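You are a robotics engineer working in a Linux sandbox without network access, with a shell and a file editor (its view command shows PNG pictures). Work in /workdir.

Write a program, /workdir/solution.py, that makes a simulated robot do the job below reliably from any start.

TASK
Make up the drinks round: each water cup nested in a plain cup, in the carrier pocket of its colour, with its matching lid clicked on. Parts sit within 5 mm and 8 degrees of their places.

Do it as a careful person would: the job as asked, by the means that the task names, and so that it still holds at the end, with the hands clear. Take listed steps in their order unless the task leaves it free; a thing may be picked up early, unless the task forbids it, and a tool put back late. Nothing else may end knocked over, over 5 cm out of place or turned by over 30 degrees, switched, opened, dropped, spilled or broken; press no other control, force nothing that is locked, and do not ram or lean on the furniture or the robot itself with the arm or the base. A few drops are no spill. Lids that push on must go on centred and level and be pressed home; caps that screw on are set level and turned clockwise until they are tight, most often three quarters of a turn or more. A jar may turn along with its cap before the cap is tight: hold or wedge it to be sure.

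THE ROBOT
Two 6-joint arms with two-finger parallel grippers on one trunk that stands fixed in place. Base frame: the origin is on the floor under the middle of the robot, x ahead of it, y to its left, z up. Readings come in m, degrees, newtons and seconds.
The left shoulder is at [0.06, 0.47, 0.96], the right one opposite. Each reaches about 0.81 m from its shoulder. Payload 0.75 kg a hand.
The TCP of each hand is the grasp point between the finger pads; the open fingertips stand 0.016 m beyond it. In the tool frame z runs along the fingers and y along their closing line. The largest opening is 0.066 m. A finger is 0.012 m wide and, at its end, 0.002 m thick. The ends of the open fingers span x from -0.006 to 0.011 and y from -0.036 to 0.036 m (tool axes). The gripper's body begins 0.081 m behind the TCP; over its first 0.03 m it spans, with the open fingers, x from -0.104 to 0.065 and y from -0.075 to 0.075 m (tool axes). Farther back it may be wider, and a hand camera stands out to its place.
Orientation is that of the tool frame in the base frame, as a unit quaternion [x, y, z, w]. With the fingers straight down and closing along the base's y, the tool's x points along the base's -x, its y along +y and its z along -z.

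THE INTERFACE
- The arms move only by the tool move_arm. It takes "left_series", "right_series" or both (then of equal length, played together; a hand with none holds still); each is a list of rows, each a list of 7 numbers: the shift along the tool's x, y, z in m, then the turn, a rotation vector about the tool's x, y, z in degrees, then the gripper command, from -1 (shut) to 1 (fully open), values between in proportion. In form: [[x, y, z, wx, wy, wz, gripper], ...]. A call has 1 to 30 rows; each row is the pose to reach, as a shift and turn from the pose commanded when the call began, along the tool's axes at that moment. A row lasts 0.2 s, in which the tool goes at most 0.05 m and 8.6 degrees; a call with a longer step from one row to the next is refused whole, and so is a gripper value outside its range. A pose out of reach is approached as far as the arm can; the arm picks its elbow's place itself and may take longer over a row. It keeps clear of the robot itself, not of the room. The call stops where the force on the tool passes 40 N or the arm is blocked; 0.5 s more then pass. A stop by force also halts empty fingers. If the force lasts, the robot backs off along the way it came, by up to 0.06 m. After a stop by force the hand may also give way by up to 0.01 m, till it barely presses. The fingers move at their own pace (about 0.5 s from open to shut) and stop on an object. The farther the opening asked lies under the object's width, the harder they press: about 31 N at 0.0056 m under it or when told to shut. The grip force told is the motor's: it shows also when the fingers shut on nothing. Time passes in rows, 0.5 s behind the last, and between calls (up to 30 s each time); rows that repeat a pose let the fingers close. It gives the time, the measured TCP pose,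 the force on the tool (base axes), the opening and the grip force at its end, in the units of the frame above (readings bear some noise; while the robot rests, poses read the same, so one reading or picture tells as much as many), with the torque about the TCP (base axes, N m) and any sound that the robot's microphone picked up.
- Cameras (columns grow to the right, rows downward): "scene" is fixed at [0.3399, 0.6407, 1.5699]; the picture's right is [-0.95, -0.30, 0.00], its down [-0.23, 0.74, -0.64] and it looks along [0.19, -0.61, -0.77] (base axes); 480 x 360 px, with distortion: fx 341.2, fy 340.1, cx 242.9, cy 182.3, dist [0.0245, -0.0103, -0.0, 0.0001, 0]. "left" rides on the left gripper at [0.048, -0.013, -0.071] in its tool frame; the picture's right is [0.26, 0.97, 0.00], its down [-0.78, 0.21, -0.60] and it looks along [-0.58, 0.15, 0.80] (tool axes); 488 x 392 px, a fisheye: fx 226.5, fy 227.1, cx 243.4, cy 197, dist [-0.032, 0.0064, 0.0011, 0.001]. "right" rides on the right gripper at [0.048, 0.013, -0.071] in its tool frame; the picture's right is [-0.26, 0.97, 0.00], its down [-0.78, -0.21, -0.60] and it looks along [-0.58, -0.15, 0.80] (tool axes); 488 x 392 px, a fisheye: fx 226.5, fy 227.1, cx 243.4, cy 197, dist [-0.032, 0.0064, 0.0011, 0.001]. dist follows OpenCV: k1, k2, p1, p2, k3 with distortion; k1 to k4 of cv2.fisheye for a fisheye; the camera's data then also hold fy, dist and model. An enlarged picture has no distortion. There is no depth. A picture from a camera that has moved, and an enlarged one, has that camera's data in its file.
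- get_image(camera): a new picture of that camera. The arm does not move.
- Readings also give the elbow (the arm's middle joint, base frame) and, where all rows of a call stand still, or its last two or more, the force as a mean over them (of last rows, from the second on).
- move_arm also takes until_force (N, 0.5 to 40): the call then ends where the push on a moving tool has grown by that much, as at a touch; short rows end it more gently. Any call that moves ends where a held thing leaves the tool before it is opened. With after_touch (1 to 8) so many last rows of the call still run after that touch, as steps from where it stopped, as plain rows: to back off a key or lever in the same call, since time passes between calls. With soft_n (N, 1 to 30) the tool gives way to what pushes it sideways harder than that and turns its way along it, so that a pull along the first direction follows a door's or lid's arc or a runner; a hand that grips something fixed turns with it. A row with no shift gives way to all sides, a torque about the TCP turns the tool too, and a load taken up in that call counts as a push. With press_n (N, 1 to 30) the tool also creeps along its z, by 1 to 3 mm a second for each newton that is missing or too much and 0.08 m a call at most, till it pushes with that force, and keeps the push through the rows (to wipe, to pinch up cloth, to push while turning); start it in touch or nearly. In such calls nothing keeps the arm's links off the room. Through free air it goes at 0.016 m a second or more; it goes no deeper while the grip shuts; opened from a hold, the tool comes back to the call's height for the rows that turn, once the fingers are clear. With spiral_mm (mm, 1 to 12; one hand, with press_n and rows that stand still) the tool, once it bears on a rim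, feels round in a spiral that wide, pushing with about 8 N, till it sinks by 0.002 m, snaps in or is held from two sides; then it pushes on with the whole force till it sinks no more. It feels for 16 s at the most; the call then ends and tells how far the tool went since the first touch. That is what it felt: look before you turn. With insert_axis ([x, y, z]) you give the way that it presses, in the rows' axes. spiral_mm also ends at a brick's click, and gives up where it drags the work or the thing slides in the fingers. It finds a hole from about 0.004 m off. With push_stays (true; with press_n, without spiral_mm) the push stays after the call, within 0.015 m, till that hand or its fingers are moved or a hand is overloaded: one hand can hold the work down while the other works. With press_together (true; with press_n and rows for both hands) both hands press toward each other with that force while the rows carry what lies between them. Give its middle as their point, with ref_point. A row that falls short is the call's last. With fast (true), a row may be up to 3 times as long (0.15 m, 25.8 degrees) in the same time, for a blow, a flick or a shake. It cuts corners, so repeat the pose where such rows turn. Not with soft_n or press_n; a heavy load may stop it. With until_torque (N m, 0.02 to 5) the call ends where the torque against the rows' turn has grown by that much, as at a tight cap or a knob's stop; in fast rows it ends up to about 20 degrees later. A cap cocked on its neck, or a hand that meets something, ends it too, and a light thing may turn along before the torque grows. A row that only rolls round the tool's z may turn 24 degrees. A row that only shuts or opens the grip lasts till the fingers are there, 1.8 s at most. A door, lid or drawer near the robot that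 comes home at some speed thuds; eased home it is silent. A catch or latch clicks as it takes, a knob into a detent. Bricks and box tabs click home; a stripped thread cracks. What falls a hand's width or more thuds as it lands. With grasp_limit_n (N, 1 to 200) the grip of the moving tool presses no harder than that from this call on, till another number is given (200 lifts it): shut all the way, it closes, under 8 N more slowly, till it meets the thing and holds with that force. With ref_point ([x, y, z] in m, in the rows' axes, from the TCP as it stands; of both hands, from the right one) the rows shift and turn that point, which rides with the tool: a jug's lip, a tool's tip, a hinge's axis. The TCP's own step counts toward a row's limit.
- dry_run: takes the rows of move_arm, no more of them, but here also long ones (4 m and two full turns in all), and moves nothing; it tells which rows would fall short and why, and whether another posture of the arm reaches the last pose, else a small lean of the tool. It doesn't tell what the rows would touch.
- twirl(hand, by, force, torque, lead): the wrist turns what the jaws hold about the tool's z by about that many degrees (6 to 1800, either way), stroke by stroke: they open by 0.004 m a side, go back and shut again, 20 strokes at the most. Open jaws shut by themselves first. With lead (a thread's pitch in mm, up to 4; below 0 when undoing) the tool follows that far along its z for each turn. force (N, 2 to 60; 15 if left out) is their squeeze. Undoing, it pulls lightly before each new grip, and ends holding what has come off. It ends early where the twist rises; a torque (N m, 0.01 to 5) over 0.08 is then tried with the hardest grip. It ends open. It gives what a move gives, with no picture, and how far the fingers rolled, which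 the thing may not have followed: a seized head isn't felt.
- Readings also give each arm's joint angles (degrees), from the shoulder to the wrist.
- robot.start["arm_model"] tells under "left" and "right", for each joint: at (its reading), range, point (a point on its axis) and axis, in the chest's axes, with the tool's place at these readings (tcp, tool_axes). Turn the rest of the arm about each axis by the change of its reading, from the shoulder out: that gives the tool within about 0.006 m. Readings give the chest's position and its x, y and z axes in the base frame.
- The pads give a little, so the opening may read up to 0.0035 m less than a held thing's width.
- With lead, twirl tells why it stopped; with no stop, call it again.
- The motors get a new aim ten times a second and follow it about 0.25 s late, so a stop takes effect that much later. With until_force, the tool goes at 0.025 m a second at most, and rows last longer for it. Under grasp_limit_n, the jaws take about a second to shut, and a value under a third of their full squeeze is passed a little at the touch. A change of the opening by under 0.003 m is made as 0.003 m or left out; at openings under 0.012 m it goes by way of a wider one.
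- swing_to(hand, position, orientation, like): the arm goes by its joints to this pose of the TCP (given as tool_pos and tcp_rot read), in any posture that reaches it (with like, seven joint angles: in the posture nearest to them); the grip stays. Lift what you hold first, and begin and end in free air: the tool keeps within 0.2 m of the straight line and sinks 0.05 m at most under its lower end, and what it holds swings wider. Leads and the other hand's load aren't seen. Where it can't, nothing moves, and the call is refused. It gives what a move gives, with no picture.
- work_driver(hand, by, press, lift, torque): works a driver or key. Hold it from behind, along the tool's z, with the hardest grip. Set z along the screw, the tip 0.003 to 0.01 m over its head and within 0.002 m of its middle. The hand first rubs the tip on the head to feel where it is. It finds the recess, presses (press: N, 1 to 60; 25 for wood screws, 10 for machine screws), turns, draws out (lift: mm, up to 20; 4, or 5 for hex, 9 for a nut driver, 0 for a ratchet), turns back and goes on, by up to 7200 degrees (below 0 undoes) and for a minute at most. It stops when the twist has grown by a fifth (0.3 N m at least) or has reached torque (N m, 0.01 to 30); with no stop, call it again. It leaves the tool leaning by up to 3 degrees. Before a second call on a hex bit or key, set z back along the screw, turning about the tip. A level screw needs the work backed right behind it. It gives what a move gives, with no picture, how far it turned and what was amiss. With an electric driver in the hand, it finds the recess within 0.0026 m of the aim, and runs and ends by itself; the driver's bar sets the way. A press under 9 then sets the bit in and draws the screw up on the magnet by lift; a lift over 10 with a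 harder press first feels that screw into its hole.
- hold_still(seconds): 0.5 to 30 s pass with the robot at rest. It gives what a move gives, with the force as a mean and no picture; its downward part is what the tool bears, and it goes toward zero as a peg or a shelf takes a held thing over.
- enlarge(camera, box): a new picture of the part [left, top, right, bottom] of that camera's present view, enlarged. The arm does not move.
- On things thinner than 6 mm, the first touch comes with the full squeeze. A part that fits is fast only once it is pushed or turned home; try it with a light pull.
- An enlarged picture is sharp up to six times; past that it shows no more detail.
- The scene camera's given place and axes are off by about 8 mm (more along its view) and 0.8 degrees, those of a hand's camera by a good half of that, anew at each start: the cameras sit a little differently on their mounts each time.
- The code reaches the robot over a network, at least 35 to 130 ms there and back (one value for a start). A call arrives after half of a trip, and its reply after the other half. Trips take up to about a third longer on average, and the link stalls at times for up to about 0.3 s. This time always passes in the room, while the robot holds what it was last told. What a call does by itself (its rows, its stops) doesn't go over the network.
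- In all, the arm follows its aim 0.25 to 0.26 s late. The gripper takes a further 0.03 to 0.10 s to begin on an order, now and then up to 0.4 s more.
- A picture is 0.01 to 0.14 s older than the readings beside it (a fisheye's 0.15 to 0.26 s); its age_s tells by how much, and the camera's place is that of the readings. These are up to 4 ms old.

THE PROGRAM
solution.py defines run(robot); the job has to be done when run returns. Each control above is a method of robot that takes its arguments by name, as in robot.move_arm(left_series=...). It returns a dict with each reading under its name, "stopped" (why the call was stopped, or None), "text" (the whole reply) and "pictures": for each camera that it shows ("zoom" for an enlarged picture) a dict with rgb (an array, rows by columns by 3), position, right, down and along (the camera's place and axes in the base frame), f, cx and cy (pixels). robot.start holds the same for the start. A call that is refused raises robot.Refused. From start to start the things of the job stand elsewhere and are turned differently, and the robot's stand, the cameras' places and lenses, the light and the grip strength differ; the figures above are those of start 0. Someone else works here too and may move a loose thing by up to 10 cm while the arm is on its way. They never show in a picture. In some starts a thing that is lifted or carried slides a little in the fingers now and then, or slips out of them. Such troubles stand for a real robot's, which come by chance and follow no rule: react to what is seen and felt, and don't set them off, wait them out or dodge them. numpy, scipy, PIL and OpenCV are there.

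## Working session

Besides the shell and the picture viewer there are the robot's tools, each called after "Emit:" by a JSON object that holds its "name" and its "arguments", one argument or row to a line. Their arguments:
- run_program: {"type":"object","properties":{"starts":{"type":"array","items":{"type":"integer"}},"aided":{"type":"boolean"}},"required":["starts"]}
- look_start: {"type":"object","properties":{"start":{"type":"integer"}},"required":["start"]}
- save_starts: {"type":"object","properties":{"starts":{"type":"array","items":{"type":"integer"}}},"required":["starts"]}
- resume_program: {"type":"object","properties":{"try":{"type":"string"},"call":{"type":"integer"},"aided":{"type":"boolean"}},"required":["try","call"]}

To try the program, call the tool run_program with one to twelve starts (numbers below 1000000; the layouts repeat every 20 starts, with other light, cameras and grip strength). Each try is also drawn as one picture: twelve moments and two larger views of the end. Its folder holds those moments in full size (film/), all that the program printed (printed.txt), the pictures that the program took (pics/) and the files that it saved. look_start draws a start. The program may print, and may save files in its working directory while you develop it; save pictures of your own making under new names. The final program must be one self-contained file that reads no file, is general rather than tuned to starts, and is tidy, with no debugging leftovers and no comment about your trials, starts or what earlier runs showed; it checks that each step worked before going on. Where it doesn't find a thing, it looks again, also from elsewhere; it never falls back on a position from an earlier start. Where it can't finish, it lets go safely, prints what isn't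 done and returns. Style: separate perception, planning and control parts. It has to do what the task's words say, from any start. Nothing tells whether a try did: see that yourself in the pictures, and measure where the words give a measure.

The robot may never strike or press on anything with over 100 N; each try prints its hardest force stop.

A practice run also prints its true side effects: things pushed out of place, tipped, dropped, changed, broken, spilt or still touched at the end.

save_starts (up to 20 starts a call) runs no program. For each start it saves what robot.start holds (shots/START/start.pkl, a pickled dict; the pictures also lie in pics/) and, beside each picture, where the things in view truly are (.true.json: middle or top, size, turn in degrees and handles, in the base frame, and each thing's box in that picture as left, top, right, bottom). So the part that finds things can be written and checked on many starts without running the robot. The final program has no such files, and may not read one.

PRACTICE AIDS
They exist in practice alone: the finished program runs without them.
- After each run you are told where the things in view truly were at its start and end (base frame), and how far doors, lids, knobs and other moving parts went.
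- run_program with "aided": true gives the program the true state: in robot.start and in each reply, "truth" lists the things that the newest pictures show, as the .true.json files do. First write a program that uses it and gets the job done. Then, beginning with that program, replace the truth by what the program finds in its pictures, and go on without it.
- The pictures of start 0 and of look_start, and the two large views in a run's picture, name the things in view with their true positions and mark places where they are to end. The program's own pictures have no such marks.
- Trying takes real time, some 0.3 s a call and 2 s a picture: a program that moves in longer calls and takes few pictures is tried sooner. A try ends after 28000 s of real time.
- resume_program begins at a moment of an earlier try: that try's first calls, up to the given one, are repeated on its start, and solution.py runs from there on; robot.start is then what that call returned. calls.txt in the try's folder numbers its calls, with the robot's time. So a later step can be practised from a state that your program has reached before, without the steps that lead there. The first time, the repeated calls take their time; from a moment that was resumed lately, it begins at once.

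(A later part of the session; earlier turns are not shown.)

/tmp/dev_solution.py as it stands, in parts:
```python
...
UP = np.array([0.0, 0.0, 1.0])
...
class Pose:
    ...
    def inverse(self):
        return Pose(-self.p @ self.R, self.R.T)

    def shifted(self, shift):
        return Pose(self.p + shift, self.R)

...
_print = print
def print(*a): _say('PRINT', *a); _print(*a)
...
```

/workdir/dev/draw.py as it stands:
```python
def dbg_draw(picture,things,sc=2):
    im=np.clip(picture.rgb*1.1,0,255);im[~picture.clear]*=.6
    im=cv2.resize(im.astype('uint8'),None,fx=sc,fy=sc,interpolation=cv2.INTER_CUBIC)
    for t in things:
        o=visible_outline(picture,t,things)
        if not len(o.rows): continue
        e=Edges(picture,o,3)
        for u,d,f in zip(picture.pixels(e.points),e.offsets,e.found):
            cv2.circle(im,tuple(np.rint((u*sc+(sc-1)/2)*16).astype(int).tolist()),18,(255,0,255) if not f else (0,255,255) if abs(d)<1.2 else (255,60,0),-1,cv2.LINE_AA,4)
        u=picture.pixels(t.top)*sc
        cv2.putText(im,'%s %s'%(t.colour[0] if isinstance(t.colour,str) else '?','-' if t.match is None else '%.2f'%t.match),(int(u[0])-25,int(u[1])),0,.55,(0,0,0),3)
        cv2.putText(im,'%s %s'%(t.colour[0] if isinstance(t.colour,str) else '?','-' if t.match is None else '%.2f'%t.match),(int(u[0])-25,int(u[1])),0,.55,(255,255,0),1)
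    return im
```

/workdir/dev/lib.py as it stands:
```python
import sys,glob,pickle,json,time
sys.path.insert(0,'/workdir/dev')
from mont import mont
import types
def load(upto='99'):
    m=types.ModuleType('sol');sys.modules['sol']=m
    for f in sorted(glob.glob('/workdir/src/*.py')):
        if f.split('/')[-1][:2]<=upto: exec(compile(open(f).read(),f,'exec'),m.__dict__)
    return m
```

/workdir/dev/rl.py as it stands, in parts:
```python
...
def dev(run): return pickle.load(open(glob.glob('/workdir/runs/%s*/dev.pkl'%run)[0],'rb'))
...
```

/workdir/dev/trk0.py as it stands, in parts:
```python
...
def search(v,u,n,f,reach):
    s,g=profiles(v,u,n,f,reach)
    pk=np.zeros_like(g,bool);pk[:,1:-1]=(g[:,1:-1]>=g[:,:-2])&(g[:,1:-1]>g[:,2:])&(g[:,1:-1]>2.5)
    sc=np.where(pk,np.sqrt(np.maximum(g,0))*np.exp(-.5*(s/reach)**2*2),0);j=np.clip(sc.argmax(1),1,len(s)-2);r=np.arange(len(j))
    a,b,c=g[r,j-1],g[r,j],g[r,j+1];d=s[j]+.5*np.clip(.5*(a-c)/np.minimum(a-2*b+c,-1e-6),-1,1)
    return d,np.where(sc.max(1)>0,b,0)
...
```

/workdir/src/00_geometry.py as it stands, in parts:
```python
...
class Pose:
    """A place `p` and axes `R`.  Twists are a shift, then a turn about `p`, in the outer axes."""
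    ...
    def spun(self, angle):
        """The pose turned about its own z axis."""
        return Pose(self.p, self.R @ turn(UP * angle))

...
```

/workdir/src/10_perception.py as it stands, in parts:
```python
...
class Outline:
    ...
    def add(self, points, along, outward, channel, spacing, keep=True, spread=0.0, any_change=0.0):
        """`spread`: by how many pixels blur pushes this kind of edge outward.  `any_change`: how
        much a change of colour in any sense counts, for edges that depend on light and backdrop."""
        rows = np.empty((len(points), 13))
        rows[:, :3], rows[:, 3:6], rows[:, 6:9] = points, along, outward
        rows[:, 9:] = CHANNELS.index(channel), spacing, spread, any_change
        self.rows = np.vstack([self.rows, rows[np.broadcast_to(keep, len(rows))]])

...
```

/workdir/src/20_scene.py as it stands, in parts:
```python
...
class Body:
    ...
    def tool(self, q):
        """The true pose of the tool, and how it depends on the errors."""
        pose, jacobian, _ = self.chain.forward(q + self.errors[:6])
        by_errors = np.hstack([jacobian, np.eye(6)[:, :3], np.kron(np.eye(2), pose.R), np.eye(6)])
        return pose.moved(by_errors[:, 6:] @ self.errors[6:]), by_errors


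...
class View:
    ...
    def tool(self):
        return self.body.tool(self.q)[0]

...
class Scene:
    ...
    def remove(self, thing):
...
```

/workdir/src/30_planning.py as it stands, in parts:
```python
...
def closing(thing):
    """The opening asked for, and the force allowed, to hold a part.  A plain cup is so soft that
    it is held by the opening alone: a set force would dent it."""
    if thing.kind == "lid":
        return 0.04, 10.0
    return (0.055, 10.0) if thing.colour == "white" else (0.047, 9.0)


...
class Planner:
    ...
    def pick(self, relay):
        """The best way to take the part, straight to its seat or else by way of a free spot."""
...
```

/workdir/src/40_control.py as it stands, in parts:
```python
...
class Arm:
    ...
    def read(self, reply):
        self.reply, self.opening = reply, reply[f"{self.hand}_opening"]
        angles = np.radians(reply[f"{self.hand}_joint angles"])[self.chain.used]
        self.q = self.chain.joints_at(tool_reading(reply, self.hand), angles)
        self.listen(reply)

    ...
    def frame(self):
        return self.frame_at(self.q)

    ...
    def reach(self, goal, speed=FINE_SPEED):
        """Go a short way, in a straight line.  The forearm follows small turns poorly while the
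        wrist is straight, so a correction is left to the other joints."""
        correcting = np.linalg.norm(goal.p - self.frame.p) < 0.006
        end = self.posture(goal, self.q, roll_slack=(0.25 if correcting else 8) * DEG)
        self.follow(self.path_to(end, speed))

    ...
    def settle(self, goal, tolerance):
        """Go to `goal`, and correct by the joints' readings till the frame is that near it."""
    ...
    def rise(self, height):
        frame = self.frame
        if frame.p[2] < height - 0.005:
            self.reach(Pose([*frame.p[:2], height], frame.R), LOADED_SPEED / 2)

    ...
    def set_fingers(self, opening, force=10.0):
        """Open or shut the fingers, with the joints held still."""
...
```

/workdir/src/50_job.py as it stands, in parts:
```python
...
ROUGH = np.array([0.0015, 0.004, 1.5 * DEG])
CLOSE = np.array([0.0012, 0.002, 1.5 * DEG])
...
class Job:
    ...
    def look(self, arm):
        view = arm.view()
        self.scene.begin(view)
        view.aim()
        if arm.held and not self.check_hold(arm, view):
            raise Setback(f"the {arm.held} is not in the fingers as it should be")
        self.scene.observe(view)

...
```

```bash
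cd /workdir/dev; cat rl.py; python3 - <<'E'
import pickle,numpy as np
D=pickle.load(open('/workdir/runs/031_start59/dev.pkl','rb'))
for n,name,kw,r in D['calls']:
    if n in (151,152,153,154,155,387,388,389,390,391):
        h='left' if n<200 else 'right'
        print(n,name,len(kw.get(h+'_series',[])),{k:v for k,v in r.items() if k.startswith(h) and ('pos' in k or 'open' in k or 'finger' in k)},r.get('stopped'),r.get('heard'),r['time_s'])
        p=np.array(r.get(h+'_tool_pos',p if 'p' in dir() else 0))
        for t in r.get('truth') or []:
            if ('water' in t['name'] if n<200 else 'lid' in t['name']) and np.linalg.norm(np.array(t['centre'])[:2]-p[:2])<0.2: print('     ',t['name'],t['centre'],t.get('tilt'),t['yaw'])
E
grep -v "stops so far" ../runs/031_start59/log.txt | cut -c1-200 | sed -n '199,215p;460,490p'
```

```text
"""replay looks: rl.py RUN i j k ...  (draws overlays after re-running each look)"""
from lib import *
import copy
S=load('50');exec(open('/workdir/dev/wrap.py').read(),S.__dict__);exec(open('/workdir/dev/draw.py').read(),S.__dict__)
globals().update({k:v for k,v in S.__dict__.items() if k[:2]!='__' and k!='print'})
def dev(run): return pickle.load(open(glob.glob('/workdir/runs/%s*/dev.pkl'%run)[0],'rb'))
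class Fake:
    n=0;t=0;truth=None
    def __init__(s,L): s.pic=dict(L['pic']);s.pic['rgb']=cv2.imdecode(s.pic['rgb'],1);s.n=L['n']
    def get_image(s,camera): return {'pictures':{camera:s.pic}}
def replay(L,job=None):
    R=Fake(L);job=job or S._loads(L['state'],R);arm=job.arms[L['hand']];arm.robot=R;views=[];v0=arm.view
    def view(): views.append(v0());return views[-1]
    type(arm).view,keep=(lambda s:view()),type(arm).view
    try: job.look(arm)
    except S.Setback as e: print('SETBACK',e)
    type(arm).view=keep
    return job,views[0]
if __name__=='__main__':
    D=dev(sys.argv[1]);ims=[]
    for i in map(int,sys.argv[2:]):
        job,v=replay(D['looks'][i]);print(i,S._LOG[-1]);ims.append(dbg_draw(v.picture,job.scene.located+v.held))
    mont(ims,'/workdir/pics/m.png',min(3,len(ims)) if len(ims)!=4 else 2,1,1 if len(ims)==1 else .8 if len(ims) in(2,4) else .6)
151 move_arm 9 {'left_tool_pos': [0.3678, -0.079, 0.8229], 'left_opening': 0.0657, 'left_finger_force': 0.0} None None 289.8
      water cup [0.369, -0.078, 0.786] 0 120.0
   #151 l move n6 err [ 0.5  0.8 -0.3] [ 0.1 -0.2 -0.1] want [0.03, 1.97, 1.31, -0.24, -3.54, 0.13] miss [-0.04, -0.01, 0.15, -0.1, -0.34, -0.07] F [2.6, -4.0, 3.5]
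  #152 LOOK49 l t290 [ 0.  -0.1  0.4] [ 0.   0.1 -0. ]  C:100 ywc:100 gwc:98 rl:100 pc:100 rwc:94 
  steered z0.755 [0.4 0.8 0.1] [ 0.1 -0.1 -0.1] q [61.5 47.6 65.6 -3.8 39.3  0.5]
   #153 fingers 0.047 -> 0.0540 force 5.8 drift [-0.5  0.3 -0.4]
   #154 ODD {'stopped': 'stopped in row 12 (left hand): the held thing left the tool; the commanded pose is now the measured one', 'heard': 'thud'}
   #154 l move n10 err [-1.8  0.1 -0.2] [ 0.1  0.4 -0.3] want [0.0, -6.8, -7.6, 0.32, 14.4, -0.44] miss [-0.03, 0.01, -0.12, 0.13, 0.55, -0.4] F [-6.2, 11.5, -2.6]
PRINT Setback: the left arm was stopped: stopped in row 12 (left hand): the held thing left the tool; the commanded pose is now the measured one
STEP at call 155
   #157 l move n15 err [-0.6 -2.   0.7] [-0.  -0.  -0.1] want [-46.08, -65.19, 59.94, 0.73, 22.45, -0.98] miss [0.44, -0.16, 0.0, -0.01, 0.12, 0.34] F [9.3, -2.5, 3.1]
   #158 r move n9 err [-0.1  0.7 -1.6] [ 0.8  0.5 -0.1] want [36.64, 29.28, -21.73, 0.6, -5.22, -0.42] miss [-0.28, 0.36, -0.2, 0.81, 0.37, -0.28] F [-4.6, -8.1, -2.5]
  #159 LOOK50 r t304 [-0.4 -0.3  0.6] [ 0.1  0.1 -0. ]  gl:100 rl:100 pc:96 MISSING 1
   #160 r move n5 err [ 0.3 -0.3 -0.8] [ 0.6  0.2 -0. ] want [11.24, 3.67, -4.96, -0.87, 0.62, 0.27] miss [-0.35, 0.19, -0.11, 0.71, 0.09, -0.43] F [-4.7, -10.2, -3.1]
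  #161 LOOK51 r t307 [-0.  -0.1  0.3] [ 0. -0.  0.]  gl:100 rl:100 MISSING 1
   #162 r move n7 err [ 1.1 -2.6 -0.7] [ 0.6  0.3 -0.4] want [-8.78, -22.3, 25.71, -0.75, -3.57, 0.51] miss [-0.9, 0.44, -0.33, 0.69, 0.23, -0.67] F [5.4, 8.9, 2.6]
  #163 LOOK52 r t310 [ 0.   0.1 -0. ] [0.  0.  0.1]  gl:100 MISSING 1
   #164 r move n8 err [ 0.9 -1.  -2.1] [ 0.   0.4 -0.3] want [-6.64, 25.33, -30.1, -0.75, 2.96, 0.86] miss [-0.13, 0.48, -0.32, 0.02, 0.23, 0.15] F [-8.8, -8.4, -4.4]
  #165 LOOK53 r t313 [ 0.6 -0.2  0.1] [ 0.   0.1 -0. ]  gl:100 gwc:100 rl:94 pc:96 bwc:73 MISSING 1
STEP at call 373
TAKE right green lid [ 463.2 -139.5  753.9] pocket 0 tilt 44 cost 6.6
   #374 l move n14 err [0.4 1.1 3.6] [-0.  -0.8 -0.1] want [-30.79, -69.85, 64.51, -1.45, 19.73, 3.2] miss [-0.31, -0.48, -0.23, 0.08, -0.07, -0.45] F [9.8, -4.1, 3.7]
   #375 r move n14 err [0.1 2.3 1.4] [0.4 0.1 0.4] want [24.74, 42.7, -7.02, -18.35, -68.93, 20.68] miss [0.02, -0.15, -0.17, 5.63, 0.24, -5.63] F [-7.6, -5.4, 2.8]
  #376 LOOK130 r t704 [ 0.2 -0.  -0.9] [-0. -0.  0.]  C:97 gl:100 rl:100 pc:84 bl:98 yl:71 MISSING 1
   #377 r move n14 err [-0.   1.   2.2] [ 0.8 -0.1 -0.2] want [-1.16, 12.79, 1.75, 7.17, -14.84, -10.14] miss [-0.09, -0.33, 0.12, -3.23, 0.03, 3.85] F [0.6, 1.1, 5.5]
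  #378 LOOK131 r t708 [-0.1 -0.5  0.3] [-0.1  0.  -0. ]  C:79 gl:99 rl:95 bl:49 MISSING 1
  steered z0.778 [-0.3  0.6  2.5] [ 0.7 -0.1  3. ] q [ 39.   30.1 113.2  -8.7  -9.    9.6]
   #379 r move n6 err [1.  3.2 1.6] [ 0.6 -0.4  0.2] want [0.39, 4.2, -0.58, 8.1, -3.4, -7.93] miss [0.16, -0.11, 0.04, -2.08, -0.32, 2.4] F [-4.3, -4.2, 4.2]
   #380 r move n1 err [-0.7  2.  -0.4] [ 0.7  0.2 -0.2] want [-0.32, 0.11, -0.05, 0.01, 0.31, -0.8] miss [0.06, -0.02, 0.02, -1.71, 0.2, 2.32] F [-5.8, -1.5, 4.0]
   #381 r move n1 err [0.7 2.  1. ] [ 0.6 -0.1  0. ] want [-0.2, 0.02, -0.02, 0.01, -0.22, -1.0] miss [0.03, -0.07, -0.06, -2.06, -0.04, 2.44] F [-0.1, 1.3, -1.0]
   #382 r move n1 err [0.4 1.8 0.7] [ 0.4 -0.1 -0.1] want [-0.19, 0.07, 0.05, 0.01, 0.01, -0.85] miss [0.14, -0.05, -0.04, -0.51, -0.01, 0.92] F [-1.0, -1.3, 2.2]
   #383 r move n1 err [-0.2  1.4 -0.1] [0.3 0.2 0. ] want [-0.18, 0.05, 0.03, 0.01, -0.0, -0.54] miss [0.05, -0.02, -0.05, -1.2, 0.19, 1.44] F [-0.6, -1.2, 0.4]
  #384 LOOK132 r t717 [-0.6 -0.1 -0.1] [-0. -0.  0.]  gl:91 bl:46 MISSING 1
   #385 r move n1 err [-0.2  1.1 -0.1] [ 0.4 -0.1 -0.1] want [-0.12, 0.09, -0.15, 0.01, -0.07, -0.5] miss [-0.0, -0.0, 0.09, -1.18, -0.19, 1.48] F [-5.3, -5.4, 5.0]
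  #386 LOOK133 r t718 [ 0.  -0.1 -0. ] [-0.  0. -0.]  gl:97 bl:50 MISSING 1
  steered z0.754 [-0.2  1.  -0.1] [ 0.4 -0.1  4.1] q [ 38.8  34.4 112.5  -9.3 -12.5   9. ]
   #387 fingers 0.040 -> 0.0502 force 8.2 drift [-0.1  0.7 -0.1]
   #388 r move n11 err [-0.5  4.3 -2. ] [0.5 0.2 0.2] want [1.16, -16.41, -1.4, 5.71, 18.03, -2.5] miss [0.33, 0.19, 0.06, 2.51, -0.08, -2.07] F [0.1, 0.3, -7.2]
  #389 LOOK134 r t724 [0.1 0.6 0.1] [0.1 0.1 0. ] HELD 1.00 sq0.004 [-1.7  1.9  0.7] [-0.1  0.1 -0.6] C:99 rl:100 pc:90 yl:81 MISSING 1
STEP at call 389
 DELIVER green lid
   #390 ODD {'stopped': 'stopped in row 17 (right hand): the held thing left the tool; the commanded pose is now the measured one'}
   #390 r move n15 err [ 0.9 -0.   0.4] [0.5 0.1 0. ] want [14.3, 39.41, -72.22, -7.73, 33.23, 10.24] miss [-0.14, 0.47, -1.1, 0.87, 0.71, -0.56] F [-2.0, -4.5, -0.7]
PRINT Setback: the right arm was stopped: stopped in row 17 (right hand): the held thing left the tool; the commanded pose is now the measured one
STEP at call 391
   #393 r move n16 err [-1.9 -1.6  4.4] [-0.1 -1.2 -0.4] want [-39.05, -83.11, 80.83, 10.14, 34.77, -14.98] miss [-0.26, -1.19, 0.22, -0.11, -0.18, 0.12] F [7.8, 3.5, 2.2]
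   #394 l move n9 err [ 0.6  2.3 -1.5] [-0.1  0.4  0.3] want [24.88, 40.27, -36.31, -0.06, -6.79, 0.24] miss [-0.3, 0.43, -0.41, 0.07, 0.39, 0.04] F [-10.9, 9.9, -4.9]
  #395 LOOK135 l t738 [ 0.7 -0.2 -0.7] [ 0.1 -0.   0. ]  C:90 rl:86 pc:99 gwc:98 bl:87 MISSING 2
   #396 l move n6 err [ 1.1  1.6 -2.1] [-0.  -0.  -0.2] want [-0.81, -15.62, 19.97, 0.02, 0.88, -0.08] miss [-0.27, 0.27, 0.08, 0.08, -0.37, -0.53] F [9.4, -7.7, -0.1]
  #397 LOOK136 l t741 [ 0.3 -0.   0.1] [ 0.   0.1 -0. ]  C:85 pc:90 gwc:100 MISSING 2Traceback (most recent call last):
  File "<stdin>", line 6, in <module>
KeyError: 'time_s'
```

```bash
cd /workdir/dev; python3 - <<'E'
import pickle,numpy as np
D=pickle.load(open('/workdir/runs/031_start59/dev.pkl','rb'))
for n,name,kw,r in D['calls']:
    if n in (151,152,153,154,155,387,388,389,390,391):
        h='left' if n<200 else 'right'
        print(n,name,len(kw.get(h+'_series',[])),{k:v for k,v in r.items() if k.startswith(h) and ('pos' in k or 'open' in k or 'finger' in k)},r.get('stopped'),r.get('heard'),r.get('time_s'))
        if h+'_tool_pos' in r: p=np.array(r[h+'_tool_pos'])
        for t in r.get('truth') or []:
            if ('water' in t['name'] if n<200 else 'lid' in t['name']) and np.linalg.norm(np.array(t['centre'])[:2]-p[:2])<0.3: print('     ',t['name'],t['centre'],t.get('tilt'),t['yaw'])
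E
python3 rl.py 031_start59 49 134 135 136
```

```text
151 move_arm 9 {'left_tool_pos': [0.3678, -0.079, 0.8229], 'left_opening': 0.0657, 'left_finger_force': 0.0} None None 289.8
      water cup [0.369, -0.078, 0.786] 0 120.0
      water cup [0.593, 0.013, 0.802] 0 -107.0
      water cup [0.595, -0.182, 0.786] 0 86.0
152 get_image 0 {} None None None
      water cup [0.369, -0.078, 0.786] 0 120.0
      water cup [0.593, 0.013, 0.802] 0 -107.0
      water cup [0.595, -0.182, 0.786] 0 86.0
153 move_arm 8 {'left_tool_pos': [0.3678, -0.0786, 0.8225], 'left_opening': 0.054, 'left_finger_force': 5.8} None None 292.4
      water cup [0.37, -0.078, 0.786] 0 120.0
      water cup [0.593, 0.013, 0.803] 0 -107.0
      water cup [0.595, -0.182, 0.786] 0 86.0
154 move_arm 13 {'left_tool_pos': [0.3685, -0.077, 0.9245], 'left_opening': 0.0483, 'left_finger_force': 0.1} stopped in row 12 (left hand): the held thing left the tool; the commanded pose is now the measured one thud 295.7
      water cup [0.236, -0.178, 0.026] 83 4.0
      water cup [0.593, 0.013, 0.803] 0 -107.0
      water cup [0.595, -0.182, 0.786] 0 86.0
155 get_image 0 {} None None None
      water cup [0.244, -0.186, 0.026] 83 13.0
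      water cup [0.593, 0.013, 0.803] 0 -107.0
      water cup [0.595, -0.182, 0.786] 0 86.0
387 move_arm 8 {'right_tool_pos': [0.4645, -0.1347, 0.7831], 'right_opening': 0.0502, 'right_finger_force': 8.2} None None 721.1
      cup lid [0.395, 0.015, 0.763] 0 -90.0
      cup lid [0.592, 0.013, 0.838] 0 -91.0
      cup lid [0.467, -0.134, 0.764] 0 -93.0
      cup lid [0.5, 0.015, 0.837] 0 -90.0
388 move_arm 14 {'right_tool_pos': [0.4609, -0.1317, 0.8965], 'right_opening': 0.0502, 'right_finger_force': 8.2} None None 724.5
      cup lid [0.395, 0.015, 0.763] 0 -90.0
      cup lid [0.592, 0.013, 0.838] 0 -91.0
      cup lid [0.463, -0.131, 0.877] 1 -95.0
      cup lid [0.5, 0.015, 0.837] 0 -90.0
389 get_image 0 {} None None None
      cup lid [0.395, 0.015, 0.763] 0 -90.0
      cup lid [0.592, 0.013, 0.838] 0 -91.0
      cup lid [0.463, -0.13, 0.877] 1 -95.0
      cup lid [0.5, 0.015, 0.837] 0 -90.0
390 move_arm 18 {'right_tool_pos': [0.4995, 0.1075, 0.8985], 'right_opening': 0.041, 'right_finger_force': 0.0} stopped in row 17 (right hand): the held thing left the tool; the commanded pose is now the measured one None 729.3
      cup lid [0.393, 0.014, 0.763] 0 -90.0
      cup lid [0.592, 0.013, 0.838] 0 -91.0
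      cup lid [0.431, 0.064, 0.778] 138 88.0
      cup lid [0.5, 0.015, 0.837] 0 -90.0
391 get_image 0 {} None None None
      cup lid [0.393, 0.014, 0.763] 0 -90.0
      cup lid [0.592, 0.013, 0.838] 0 -91.0
      cup lid [0.431, 0.064, 0.778] 138 88.0
      cup lid [0.5, 0.015, 0.837] 0 -90.0
49   #152 LOOK0 l t0 [ 0.  -0.1  0.4] [ 0.   0.1 -0. ]  C:100 ywc:100 gwc:98 rl:100 pc:100 rwc:94 
134   #389 LOOK1 r t0 [0.1 0.6 0.1] [0.1 0.1 0. ] HELD 1.00 sq0.004 [-1.7  1.9  0.7] [-0.1  0.1 -0.6] C:99 rl:100 pc:90 yl:81 MISSING 1
135   #395 LOOK2 l t0 [ 0.7 -0.2 -0.7] [ 0.1 -0.   0. ]  C:90 rl:86 pc:99 gwc:98 bl:87 MISSING 2
136   #397 LOOK3 l t0 [ 0.3 -0.   0.1] [ 0.   0.1 -0. ]  C:85 pc:90 gwc:100 MISSING 2
```

View /workdir/pics/m.png

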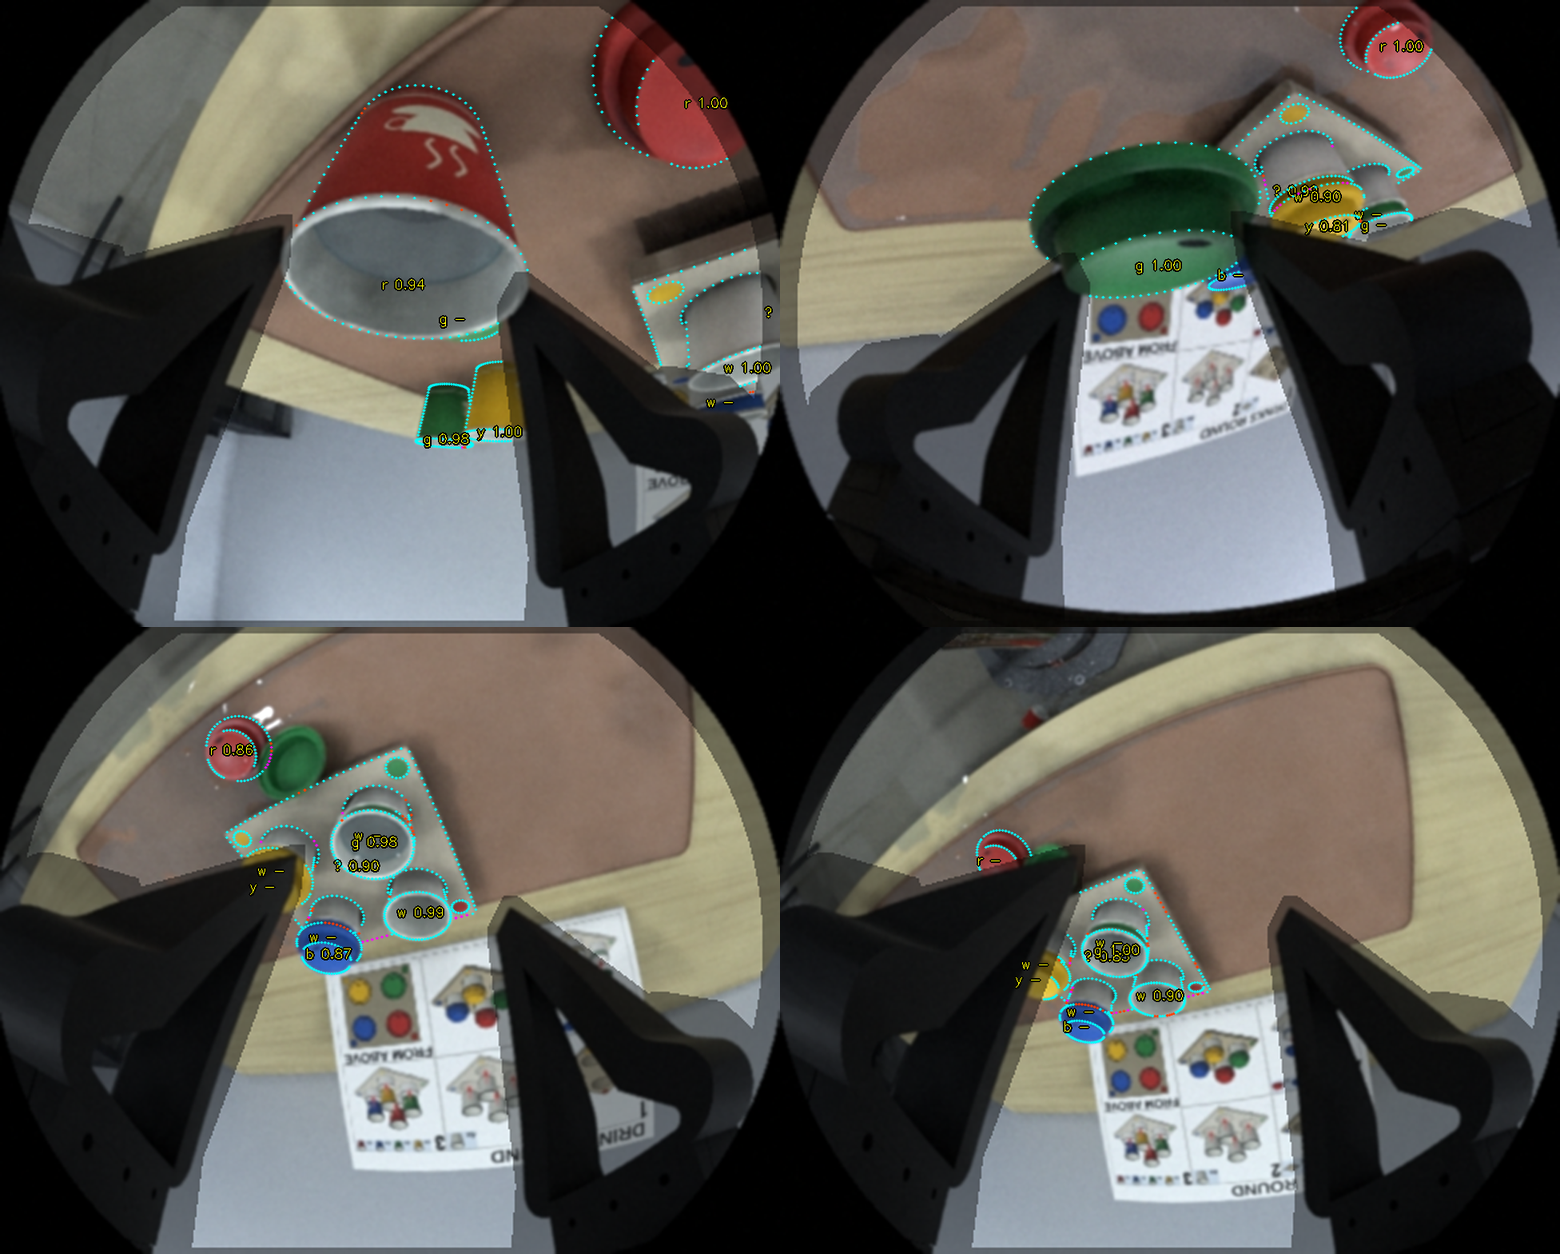

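```bash
cd /workdir/dev; cat > s7.py <<'E'
"""in-hand slides and losses from the logs"""
import re,glob,sys,numpy as np
for f in sorted(sum((glob.glob('/workdir/runs/%s*/log.txt'%p) for p in sys.argv[1:]),[])):
    cur='';out=[];first=True
    for l in open(f):
        if l.startswith('TAKE'): cur=' '.join(l.split('[')[0].split()[1:])+' '+l.split('tilt')[1].split()[0]; k=0
        m=re.search(r'#(\d+) LOOK\d+ .*HELD (\S+) sq\S+ \[(.*?)\] \[(.*?)\]',l)
        if m:
            d=np.array(m[3].split(),float);r=np.array(m[4].split(),float);k+=1
            if abs(d[2])>1.6 or np.hypot(*d[:2])>2.8 or np.abs(r).max()>2.5: out.append('   %s look%d #%s %s %s %s'%(cur,k,m[1],m[2],d,r))
        if l.startswith('PRINT Setback'): out.append('   %s SETBACK %s'%(cur,l[15:90].strip()))
    print(f.split('/')[-2]);
    if out: print('\n'.join(out))
E
python3 s7.py 030 031 029 028
```

```text
029_start33
   left plain cup 32 look1 #26 0.85 [ 3.1  0.3 -0.8] [-0.6 -0.2  0. ]
   right blue water cup 32 look2 #53 1.00 [6.4 0.1 0.4] [ 0.4 -4.4 -0. ]
029_start41
   left plain cup 48 look1 #24 0.85 [2.8 1.2 1.4] [-0.3 -1.3  0. ]
030_start33
   right blue water cup 32 look1 #112 0.98 [ 2.3 -1.  -2. ] [-0.3 -0.8 -0. ]
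   right green water cup 36 look1 #175 0.94 [ 2.   2.1 -2. ] [ 1.3 -1.1 -0. ]
030_start41
   right yellow water cup 24 look2 #150 0.84 [-1.   0.3  2.3] [-0.2 -0.6  0. ]
   right yellow water cup 24 look3 #152 0.97 [ 0.7 -0.1 -2.1] [ 0.3  0.6 -0. ]
030_start43
   left plain cup 24 look1 #99 0.96 [ 2.4  0.2 -3.5] [-0.9 -0.2 -0. ]
   left plain cup 40 SETBACK the plain cup has moved
   right green lid 20 look2 #284 0.86 [ 0.5  0.  -1.7] [ 0.3 -0.1 -0.3]
030_start44
030_start45
   right green water cup 16 look1 #168 0.98 [ 0.2  3.4 -1.6] [1.9 0.5 0. ]
   right yellow water cup 16 look1 #208 0.85 [-0.4 -3.9 -5.6] [-4.5  0.1  0. ]
030_start46
   right plain cup 36 look1 #44 0.98 [ 0.2 -0.1 -1.9] [1.  1.6 0. ]
   left plain cup 44 SETBACK the fingers have missed the plain cup
   right red lid 24 look1 #240 1.00 [0.  3.6 1.2] [ 0.3 -0.2  0.5]
   right red lid 24 look2 #242 0.91 [ 1.  0. -1.] [-2.2 -0.  -3. ]
   right blue lid 20 look2 #269 0.89 [ 0.7  0.3 -1.7] [ 0.4 -0.  -0.4]
030_start47
   right plain cup 32 look1 #36 0.91 [ 1.   0.6 -1.7] [0.6 0.9 0. ]
   right plain cup 24 SETBACK the plain cup has moved
   right red water cup 28 look2 #162 0.97 [ 0.4 -4.5 -3.5] [-3.9  0.3  0. ]
   right yellow water cup 16 look2 #220 0.95 [ 0.6 -0.2 -2.2] [ 0.2  0.5 -0. ]
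   right yellow water cup 16 look3 #222 0.87 [-0.7  0.3  2.2] [-0.1 -0.3  0. ]
   right blue lid 16 look2 #263 0.91 [ 0.1  0.1 -0.2] [0.2 0.1 2.6]
030_start48
   left plain cup 16 SETBACK the left arm was stopped: stopped in row 8 (left hand): the held thing left
   right plain cup 36 SETBACK the right arm was stopped: stopped in row 12 (right hand): the held thing l
   right red water cup 36 look1 #155 0.89 [ 1.1 -3.6 -2. ] [-3.3 -0.1  0. ]
030_start49
   right yellow water cup 16 look2 #213 0.95 [ 0.5 -0.3 -1.8] [ 0.2  0.3 -0. ]
   right yellow water cup 16 look3 #215 0.88 [-0.7  0.3  2. ] [-0.1 -0.3  0. ]
030_start50
   left plain cup 16 SETBACK the fingers have missed the plain cup
   left plain cup 36 SETBACK the left arm was stopped: stopped in row 12 (left hand): the held thing lef
030_start53
   left plain cup 32 SETBACK the plain cup has moved
030_start55
   right red water cup 40 SETBACK the right hand does not come to rest over the red water cup
   right blue water cup 24 look1 #243 0.88 [ 0.8  1.9 -1.7] [ 0.2  0.  -0. ]
   right green water cup 28 look2 #267 0.77 [-0.9  3.1 -2.5] [ 3.2  2.4 -0. ]
   right red lid 40 SETBACK the red lid has moved
031_start51
   right plain cup 52 look1 #39 0.99 [ 2.3 -0.4  2.1] [ 0.2 -1.3  0. ]
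   right plain cup 44 look3 #97 0.77 [ 0.7 -0.3 -1.7] [-0.1  1.2 -0. ]
   right yellow water cup 24 look2 #257 0.87 [ 0.9 -3.5 -2.3] [-3.2 -0.8  0. ]
   right green lid 36 look2 #329 1.00 [-0.1 -0.1 -2. ] [-0.4 -0.8  2.2]
031_start52
   left plain cup 20 look1 #57 0.99 [ 0.8  1.1 -1.7] [-0.3  0.4 -0. ]
   left plain cup 20 look2 #59 0.95 [-0.8 -0.2  2.1] [ 0.3 -0.5  0. ]
   left yellow lid 12 look3 #287 0.82 [ 0.2 -0.2 -0.8] [-4.5 -6.5 -0. ]
031_start54
   left plain cup 20 look1 #76 0.93 [ 0.8 -0.5 -1.7] [-0.5  0.4  0. ]
   left plain cup 20 look2 #79 0.92 [-0.7 -0.1  1.9] [ 0.2 -0.4  0. ]
031_start56
   left plain cup 16 SETBACK the plain cup is not in the fingers as it should be
   left yellow water cup 52 look1 #197 0.97 [ 3.2 -0.3 -1.7] [-0.3 -0.8 -0. ]
   left yellow lid 12 look2 #300 0.88 [ 0.6 -0.6 -1.1] [-4.1 -1.3  2.9]
   left yellow lid 12 look3 #302 0.91 [ 0.5 -0.3 -1.1] [-2.7 -2.8  0. ]
   left yellow lid 12 look4 #304 0.88 [ 0.4 -0.4 -0.9] [-2.6 -1.2  0. ]
   left yellow lid 12 look6 #317 0.89 [-0.3 -0.4  2.7] [-3.6 -1.6  0. ]
   left yellow lid 12 SETBACK the yellow lid does not click
   left yellow lid 12 look8 #330 1.00 [-0.1 -0.4  0.8] [-1.  -1.2 -3. ]
031_start57
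   left plain cup 20 SETBACK the plain cup has moved
031_start58
   right plain cup 32 look2 #33 0.86 [-0.9  0.1  1.7] [-0.4 -0.4 -0. ]
   right plain cup 48 look1 #50 0.91 [3.8 0.2 0.9] [ 0.9 -1.   0. ]
   right green lid 12 SETBACK the green lid has moved
031_start59
   left plain cup 40 SETBACK the left arm was stopped: stopped in row 1 (left hand): the held thing left
   left red water cup 28 SETBACK the left arm was stopped: stopped in row 12 (left hand): the held thing lef
   right green lid 44 SETBACK the right arm was stopped: stopped in row 17 (right hand): the held thing l
031_start60
031_start61
   right blue water cup 32 look1 #105 0.88 [ 2.4 -1.5 -0.4] [-0.3 -2.2  0. ]
   right yellow water cup 24 look3 #156 0.98 [ 0.7 -0.1 -2. ] [ 0.3  0.6 -0. ]
031_start62
   right plain cup 44 SETBACK the right arm was stopped: stopped in row 4 (right hand): the held thing le
   right plain cup 44 look1 #49 0.84 [ 3.1  0.5 -0.8] [ 0.6 -0.6  0. ]
   left plain cup 20 SETBACK the fingers have missed the plain cup
031_start70
   right plain cup 40 SETBACK the plain cup is not in the fingers as it should be
031_start75
   left plain cup 40 look3 #60 0.90 [-1.3 -0.4  1.7] [-0.4  0.4  0. ]
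   right red water cup 40 look1 #115 0.92 [ 1.4  1.5 -1.8] [ 1.2 -0.1 -0. ]
   right red water cup 40 look2 #117 0.89 [-1.1  0.2  1.7] [-0.1 -0.7 -0. ]
   right yellow lid 16 SETBACK the yellow lid has moved
```

```bash
cd /workdir/dev; cat build.py; ls; cat > s8.py <<'E'
"""truth of the part around each loss"""
import pickle,glob,sys,re,numpy as np
for f in sorted(sum((glob.glob('/workdir/runs/%s*/log.txt'%p) for p in sys.argv[1:]),[])):
    L=open(f).read().split('\n'); D=None
    for i,l in enumerate(L):
        if l.startswith('TAKE'): cur=l; t0=i
        if l.startswith('PRINT Setback') and any(w in l for w in ('left the tool','missed','not in the fingers')):
            D=D or pickle.load(open(f.replace('log.txt','dev.pkl'),'rb'))
            n=int([re.search(r'#(\d+)',x)[1] for x in L[t0:i] if '#' in x][-1]); h=cur.split()[1]
            p0=np.array(re.search(r'\[(.*?)\]',cur)[1].split(),float)/1000
            print(f.split('/')[-2],cur,'|',l[15:90])
            for m,name,kw,r in D['calls']:
                if n-2<=m<=n+1 and name=='move_arm' and h+'_series' in kw:
                    p=np.array(r[h+'_tool_pos']); kind=cur.split('[')[0].split()[-2:]
                    ts=[t for t in r.get('truth') or [] if (kind[1]=='lid')==('lid' in t['name']) and (kind[0] in t['name'] or kind[1]=='lid')]
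                    t=min(ts,key=lambda t:np.linalg.norm(t['centre'][:2]-p0[:2])) if ts else {}
                    print('   #',m,len(kw[h+'_series']),'rows tool',p,'op',r[h+'_opening'],r[h+'_finger_force'],(r['stopped'] or '')[:18],r.get('heard'),t.get('centre'),t.get('tilt'),t.get('yaw'))
E
python3 s8.py 030 031
```

```text
import sys,glob
s=''.join(open(f).read() for f in sorted(glob.glob('/workdir/src/*.py')))
if sys.argv[1:2]!=['final']:
    s+=open('/workdir/dev/wrap.py').read()
    if len(sys.argv)==2: s+=open(sys.argv[1]).read()
    if len(sys.argv)>2: s+='RESUME = (%r, %s)\n'%(sys.argv[1],sys.argv[2])
    if len(sys.argv)>3: s+=open(sys.argv[3]).read()
compile(s,'solution.py','exec');open('/workdir/solution.py','w').write(s);print(len(s.splitlines()),'lines')
a9.py
build.py
draw.py
e1.py
e2.py
e3.py
e4.py
e5.py
e6.py
e7.py
e8.py
e9.py
ed.py
ev.py
g1.py
k1.py
kin0.py
lib.py
m1.py
m2.py
m3.py
m4.py
m5.py
mont.py
p1.py
q1.py
q2.py
q3.py
rl.py
s1.py
s2.py
s3.py
s4.py
s5.py
s6.py
s7.py
t1.py
t2.py
t3.py
t4.py
t5.py
t6.py
t7.py
t8.py
tmp.py
tr.py
trk0.py
wrap.py
x1.py
xbase.py
y1.py
z.py
z1.py
z2.py
z3.py
z4.py
z5.py
z6.py
z7.py
z8.py
z9.py
030_start46 TAKE left plain cup [486.6 260.2 755.3] pocket 1 tilt 44 cost 6.1 | the fingers have missed the plain cup
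   # 105 4 rows tool [0.4789 0.2714 0.8124] op 0.0661 0.1  None [0.477, 0.269, 0.786] 0 -93.0
   # 107 8 rows tool [0.4787 0.2709 0.8123] op 0.0556 0.0 stopped in row 7 ( None [0.476, 0.268, 0.786] 0 -94.0
   # 108 8 rows tool [0.4789 0.2712 0.8124] op 0.0658 0.0  None [0.476, 0.268, 0.786] 0 -94.0
030_start48 TAKE left plain cup [461.3 243.  755.1] pocket 3 tilt 16 cost 11.4 | the left arm was stopped: stopped in row 8 (left hand): the held thing left
   # 59 12 rows tool [0.4757 0.0591 0.9103] op 0.055 1.1  None [0.561, 0.235, 0.786] 0 75.0
   # 60 15 rows tool [0.4755 0.0585 0.8662] op 0.055 0.9 stopped in row 8 ( None [0.561, 0.235, 0.786] 0 75.0
   # 61 9 rows tool [0.4777 0.0569 0.9224] op 0.055 1.2  None [0.561, 0.235, 0.786] 0 75.0
030_start48 TAKE right plain cup [475.1  65.5 755. ] pocket 3 tilt 36 cost 2.2 | the right arm was stopped: stopped in row 12 (right hand): the held thing l
   # 85 12 rows tool [0.4786 0.0632 0.9052] op 0.0552 1.0  None [0.478, 0.06, 0.876] 0 -53.0
   # 87 14 rows tool [ 0.5737 -0.119   0.904 ] op 0.055 1.4 stopped in row 12  None [0.589, 0.095, 0.786] 0 1.0
030_start50 TAKE left plain cup [518.  140.3 755.2] pocket 3 tilt 16 cost 11.8 | the fingers have missed the plain cup
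   # 58 4 rows tool [0.5239 0.1364 0.8204] op 0.066 0.0  None [0.523, 0.138, 0.786] 0 -107.0
   # 60 8 rows tool [0.5247 0.1366 0.8207] op 0.0552 0.4  None [0.523, 0.138, 0.786] 0 -107.0
   # 61 8 rows tool [0.5251 0.1363 0.8208] op 0.066 0.0  None [0.523, 0.138, 0.786] 0 -107.0
030_start50 TAKE left plain cup [612.3 133.2 755.4] pocket 1 tilt 36 cost 2.0 | the left arm was stopped: stopped in row 12 (left hand): the held thing lef
   # 117 8 rows tool [0.6185 0.1326 0.8228] op 0.0552 0.7  None [0.617, 0.131, 0.786] 0 -89.0
   # 118 12 rows tool [0.6186 0.1317 0.9141] op 0.0544 1.2 stopped in row 12  None [0.617, 0.131, 0.877] 1 -89.0
031_start56 TAKE left plain cup [385.8 418.3 755.5] pocket 1 tilt 16 cost 0.0 | the plain cup is not in the fingers as it should be
   # 83 8 rows tool [0.3875 0.4207 0.8177] op 0.0559 1.6 stopped in row 6 ( None [0.384, 0.417, 0.786] 1 98.0
   # 84 12 rows tool [0.3864 0.4186 0.9095] op 0.0545 0.1  None [0.383, 0.418, 0.786] 0 98.0
031_start59 TAKE left plain cup [604.2 279.6 755. ] pocket 2 tilt 40 cost 4.4 | the left arm was stopped: stopped in row 1 (left hand): the held thing left
   # 26 8 rows tool [0.6091 0.2801 0.8186] op 0.0551 1.4  None [0.609, 0.287, 0.786] 0 116.0
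   # 27 12 rows tool [0.6095 0.2803 0.819 ] op 0.0551 1.4 stopped in row 1 ( None [0.61, 0.287, 0.786] 0 117.0
   # 28 12 rows tool [0.6109 0.2795 0.9147] op 0.0551 1.8  None [0.612, 0.285, 0.882] 2 117.0
031_start59 TAKE left red water cup [365.  -80.6 755.1] pocket 3 tilt 28 cost 1.0 | the left arm was stopped: stopped in row 12 (left hand): the held thing lef
   # 153 8 rows tool [ 0.3678 -0.0786  0.8225] op 0.054 5.8  None [0.37, -0.078, 0.786] 0 120.0
   # 154 13 rows tool [ 0.3685 -0.077   0.9245] op 0.0483 0.1 stopped in row 12  thud [0.236, -0.178, 0.026] 83 4.0
031_start59 TAKE right green lid [ 463.2 -139.5  753.9] pocket 0 tilt 44 cost 6.6 | the right arm was stopped: stopped in row 17 (right hand): the held thing l
   # 388 14 rows tool [ 0.4609 -0.1317  0.8965] op 0.0502 8.2  None [0.463, -0.131, 0.877] 1 -95.0
   # 390 18 rows tool [0.4995 0.1075 0.8985] op 0.041 0.0 stopped in row 17  None [0.5, 0.015, 0.837] 0 -90.0
031_start62 TAKE right plain cup [291.9 209.3 755.1] pocket 2 tilt 44 cost 6.4 | the right arm was stopped: stopped in row 4 (right hand): the held thing le
   # 44 8 rows tool [0.2866 0.2163 0.8173] op 0.0573 4.2 stopped in row 6 ( None [0.296, 0.21, 0.786] 0 -8.0
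   # 45 12 rows tool [0.2857 0.2143 0.8277] op 0.055 1.2 stopped in row 4 ( None [0.295, 0.209, 0.797] 1 -8.0
   # 46 12 rows tool [0.2888 0.2147 0.925 ] op 0.055 1.5  None [0.296, 0.211, 0.894] 3 -8.0
031_start62 TAKE left plain cup [498.8 249.5 755.1] pocket 0 tilt 20 cost 0.1 | the fingers have missed the plain cup
   # 70 4 rows tool [0.5055 0.2431 0.8199] op 0.0655 0.0  None [0.504, 0.25, 0.786] 0 -90.0
   # 72 8 rows tool [0.5055 0.2423 0.8202] op 0.0554 0.0 stopped in row 8 ( None [0.504, 0.249, 0.786] 0 -90.0
   # 73 8 rows tool [0.5055 0.2421 0.8202] op 0.0659 0.0  None [0.504, 0.249, 0.786] 0 -90.0
031_start70 TAKE right plain cup [439.3 101.4 755. ] pocket 3 tilt 40 cost 2.9 | the plain cup is not in the fingers as it should be
   # 66 8 rows tool [0.4422 0.1043 0.8182] op 0.0558 2.1 stopped in row 8 ( None [0.443, 0.101, 0.786] 0 -113.0
   # 67 12 rows tool [0.4422 0.105  0.9074] op 0.0554 0.1  thud [0.443, 0.104, 0.786] 0 -114.0
```

```bash
cd /workdir/dev; cat > e10.py <<'E'
DEEPER=0.0
def experiment(job, hand, pocket, R):
    arm=job.arms[hand]; thing=job.pick.thing
    job.look(arm)
    if DEEPER: arm.settle(arm.frame.shifted(-DEEPER*UP), CLOSE)
    def tell(tag):
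        r=arm.reply; p=np.array(r[hand+'_tool_pos'])
        t=min((t for t in r['truth'] if 'water' in t['name']),key=lambda t:np.linalg.norm(t['centre'][:2]-p[:2]))
        _print(tag,r['time_s'],'tool',r[hand+'_tool_pos'],'op',r[hand+'_opening'],r[hand+'_finger_force'],'cup',t['centre'],t['tilt'],'dz %.1f'%(1000*(p[2]-t['centre'][2])),r['stopped'],r.get('heard'))
    arm.set_fingers(*closing(thing)); tell('shut')
    arm.grip = thing.pose.inverse() @ arm.body.tool(arm.q)[0]; arm.held=thing
    for k in range(8):
        try: arm.rise(arm.frame.p[2]+0.0125)
        except Setback: tell('stop'); break
        tell('up')
E
python3 build.py 031_start59 151 e10.py
```

```text
1997 lines
```

Emit:
{"name": "resume_program", "arguments": {
  "try": "031_start59",
  "call": 151,
  "aided": true
}}

```text
start 59: the program ran to its end; ended at 305 s after 10 calls; force stops 0; side effects: round red is still touched; picture: runs/032_start59/film.png
truly, at the start (base frame, m): cup carrier middle [0.548, 0.06, 0.771], turned -90.0 degrees; plain cup middle [0.609, 0.286, 0.786], turned 116.0 degrees; water cup middle [0.517, -0.277, 0.786], turned 95.0 degrees; plain cup middle [0.372, 0.278, 0.786], turned -100.0 degrees; water cup middle [0.369, -0.266, 0.786], turned 5.0 degrees; plain cup middle [0.615, 0.398, 0.786], turned -16.0 degrees; water cup middle [0.626, -0.267, 0.786], turned -110.0 degrees; plain cup middle [0.462, 0.388, 0.786], turned -18.0 degrees; water cup middle [0.595, -0.182, 0.786], turned 86.0 degrees; cup lid middle [0.395, 0.015, 0.763], turned -90.0 degrees; cup lid middle [0.395, 0.195, 0.763], turned -90.0 degrees; cup lid middle [0.468, -0.135, 0.763], turned -92.0 degrees; cup lid middle [0.395, 0.105, 0.763], turned -90.0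 degrees; drinks tray middle [0.503, 0.06, 0.754], turned -90.0 degrees
truly, at the end (base frame, m): cup carrier middle [0.548, 0.06, 0.771], turned -90.0 degrees; plain cup middle [0.593, 0.013, 0.79], turned 91.0 degrees; water cup middle [0.366, -0.07, 0.868], turned 119.0 degrees; plain cup middle [0.502, 0.107, 0.79], turned -112.0 degrees; water cup middle [0.593, 0.013, 0.803], turned -107.0 degrees; plain cup middle [0.596, 0.106, 0.79], turned -47.0 degrees; water cup middle [0.626, -0.267, 0.786], turned -110.0 degrees; plain cup middle [0.501, 0.013, 0.79], turned -54.0 degrees; water cup middle [0.595, -0.182, 0.786], turned 86.0 degrees; cup lid middle [0.395, 0.015, 0.763], turned -90.0 degrees; cup lid middle [0.395, 0.195, 0.763], turned -90.0 degrees; cup lid middle [0.468, -0.135, 0.763], turned -92.0 degrees; cup lid middle [0.395, 0.105, 0.763], turned -90.0 degrees; drinks tray middle [0.503, 0.06, 0.754], turned -90.0 degrees
shut 292.4 tool [0.3676, -0.0789, 0.8226] op 0.054 7.8 cup [0.37, -0.078, 0.786] 0 dz 36.6 None None
up 293.9 tool [0.3676, -0.0775, 0.8302] op 0.0532 6.7 cup [0.369, -0.076, 0.794] 0 dz 36.2 None None
up 295.2 tool [0.3672, -0.0759, 0.8397] op 0.0532 7.0 cup [0.369, -0.074, 0.803] 0 dz 36.7 None None
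up 296.7 tool [0.3672, -0.0743, 0.8508] op 0.0532 7.3 cup [0.369, -0.073, 0.814] 1 dz 36.8 None None
up 298.1 tool [0.3665, -0.0735, 0.8626] op 0.0532 7.5 cup [0.368, -0.072, 0.826] 1 dz 36.6 None None
up 300.0 tool [0.3666, -0.0721, 0.8763] op 0.0547 7.2 cup [0.367, -0.071, 0.833] 1 dz 43.3 None None
up 302.0 tool [0.3662, -0.0723, 0.8893] op 0.0532 7.1 cup [0.367, -0.071, 0.846] 1 dz 43.3 None None
up 303.4 tool [0.3663, -0.0717, 0.8999] op 0.0532 7.6 cup [0.367, -0.071, 0.856] 1 dz 43.9 None None
up 304.8 tool [0.366, -0.0713, 0.9116] op 0.0532 7.7 cup [0.366, -0.07, 0.868] 1 dz 43.6 None None
calls 161 looks 1 robot time 304.8 wall 21
```

```bash
cd /workdir/dev; cat > e10.py <<'E'
DEEPER=0.007
def experiment(job, hand, pocket, R):
    arm=job.arms[hand]; thing=job.pick.thing
    job.look(arm)
    home=arm.frame
    def tell(tag):
        r=arm.reply; p=np.array(r[hand+'_tool_pos'])
        t=min((t for t in r['truth'] if 'water' in t['name']),key=lambda t:np.linalg.norm(t['centre'][:2]-p[:2]))
        _print(tag,r['time_s'],'z',r[hand+'_tool_pos'][2],'op',r[hand+'_opening'],r[hand+'_finger_force'],t['tilt'],'dz %.1f'%(1000*(p[2]-t['centre'][2])),r['stopped'],r.get('heard'))
    g0=arm.grip
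    for k in range(8):
        arm.grip=g0
        arm.settle(Pose(thing.pose.p).spun(home.yaw).shifted(-DEEPER*UP), CLOSE)
        arm.set_fingers(*closing(thing)); tell('shut')
        arm.grip = thing.pose.inverse() @ arm.body.tool(arm.q)[0]; arm.held=thing; origin=Pose(thing.pose.p,thing.pose.R); job.scene.remove(thing)
        try:
            arm.rise(0.86); tell('up')
            arm.reach(arm.frame.shifted([0,-0.06,0])); arm.reach(Pose([*origin.p[:2],0.86],origin.R)); tell('back')
        except Setback: tell('stop'); break
        job.look(arm)
        arm.settle(origin.shifted(0.012*UP),ROUGH); arm.settle(origin,ROUGH*[2,.4,1])
        arm.held=None; thing.pose=origin; job.scene.add(thing,job.scene.ON_TRAY); arm.set_fingers(0.066); job.look(arm)
E
python3 build.py 031_start59 151 e10.py; grep -n "TIP_\|SEAT_HEIGHTS =\|CUP_HEIGHT\b.*=\|def on_finger" -A1 ../src/00_geometry.py ../src/10_perception.py | head -40
```

```text
2004 lines
../src/00_geometry.py:24:CUP_HEIGHT, CUP_FOOT, CUP_MOUTH = 0.062, 0.0223, 0.030  # radii of the wall, low and high
../src/00_geometry.py-25-RIM_RADIUS, RIM_BEAD = 0.0296, 0.0009
--
../src/00_geometry.py:32:LAYERS, SEAT_HEIGHTS = (0, 1, 2), (0.004, 0.013, 0.058)
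../src/00_geometry.py-33-
--
../src/00_geometry.py:36:TIP_FRONT, TIP_BACK = np.array([0.0111, 0.0, 0.0150]), np.array([0.0001, -0.0002, 0.0147])
../src/00_geometry.py-37-FINGER_HEEL, FINGER_KNEE = np.array([-0.0229, 0.0061, -0.05]), np.array([0.0195, 0.0184, -0.03])
--
../src/00_geometry.py:73:def on_finger(points, side, opening):
../src/00_geometry.py-74-    return (points + [0, opening / 2, 0]) * [1, side, 1]
--
../src/10_perception.py:55:        blade = np.array([TIP_FRONT, TIP_BACK, FINGER_HEEL, FINGER_KNEE])
../src/10_perception.py-56-        for side in (-1, 1):
--
../src/10_perception.py:167:    flare, shaded = (CUP_MOUTH - CUP_FOOT) / CUP_HEIGHT, 0.7 if colour == "white" else 0.0
../src/10_perception.py-168-    outline.add_ridge(eye, CUP_FOOT, 0, (0, -1), (1, -flare), colour, beside_rim, shaded)
--
../src/10_perception.py:216:            np.array([TIP_FRONT, TIP_BACK, FINGER_HEEL, FINGER_KNEE]), side, opening)
../src/10_perception.py-217-        slant = on_finger(np.array([0.0103, -0.0006, 0.0155]), side, opening)
```

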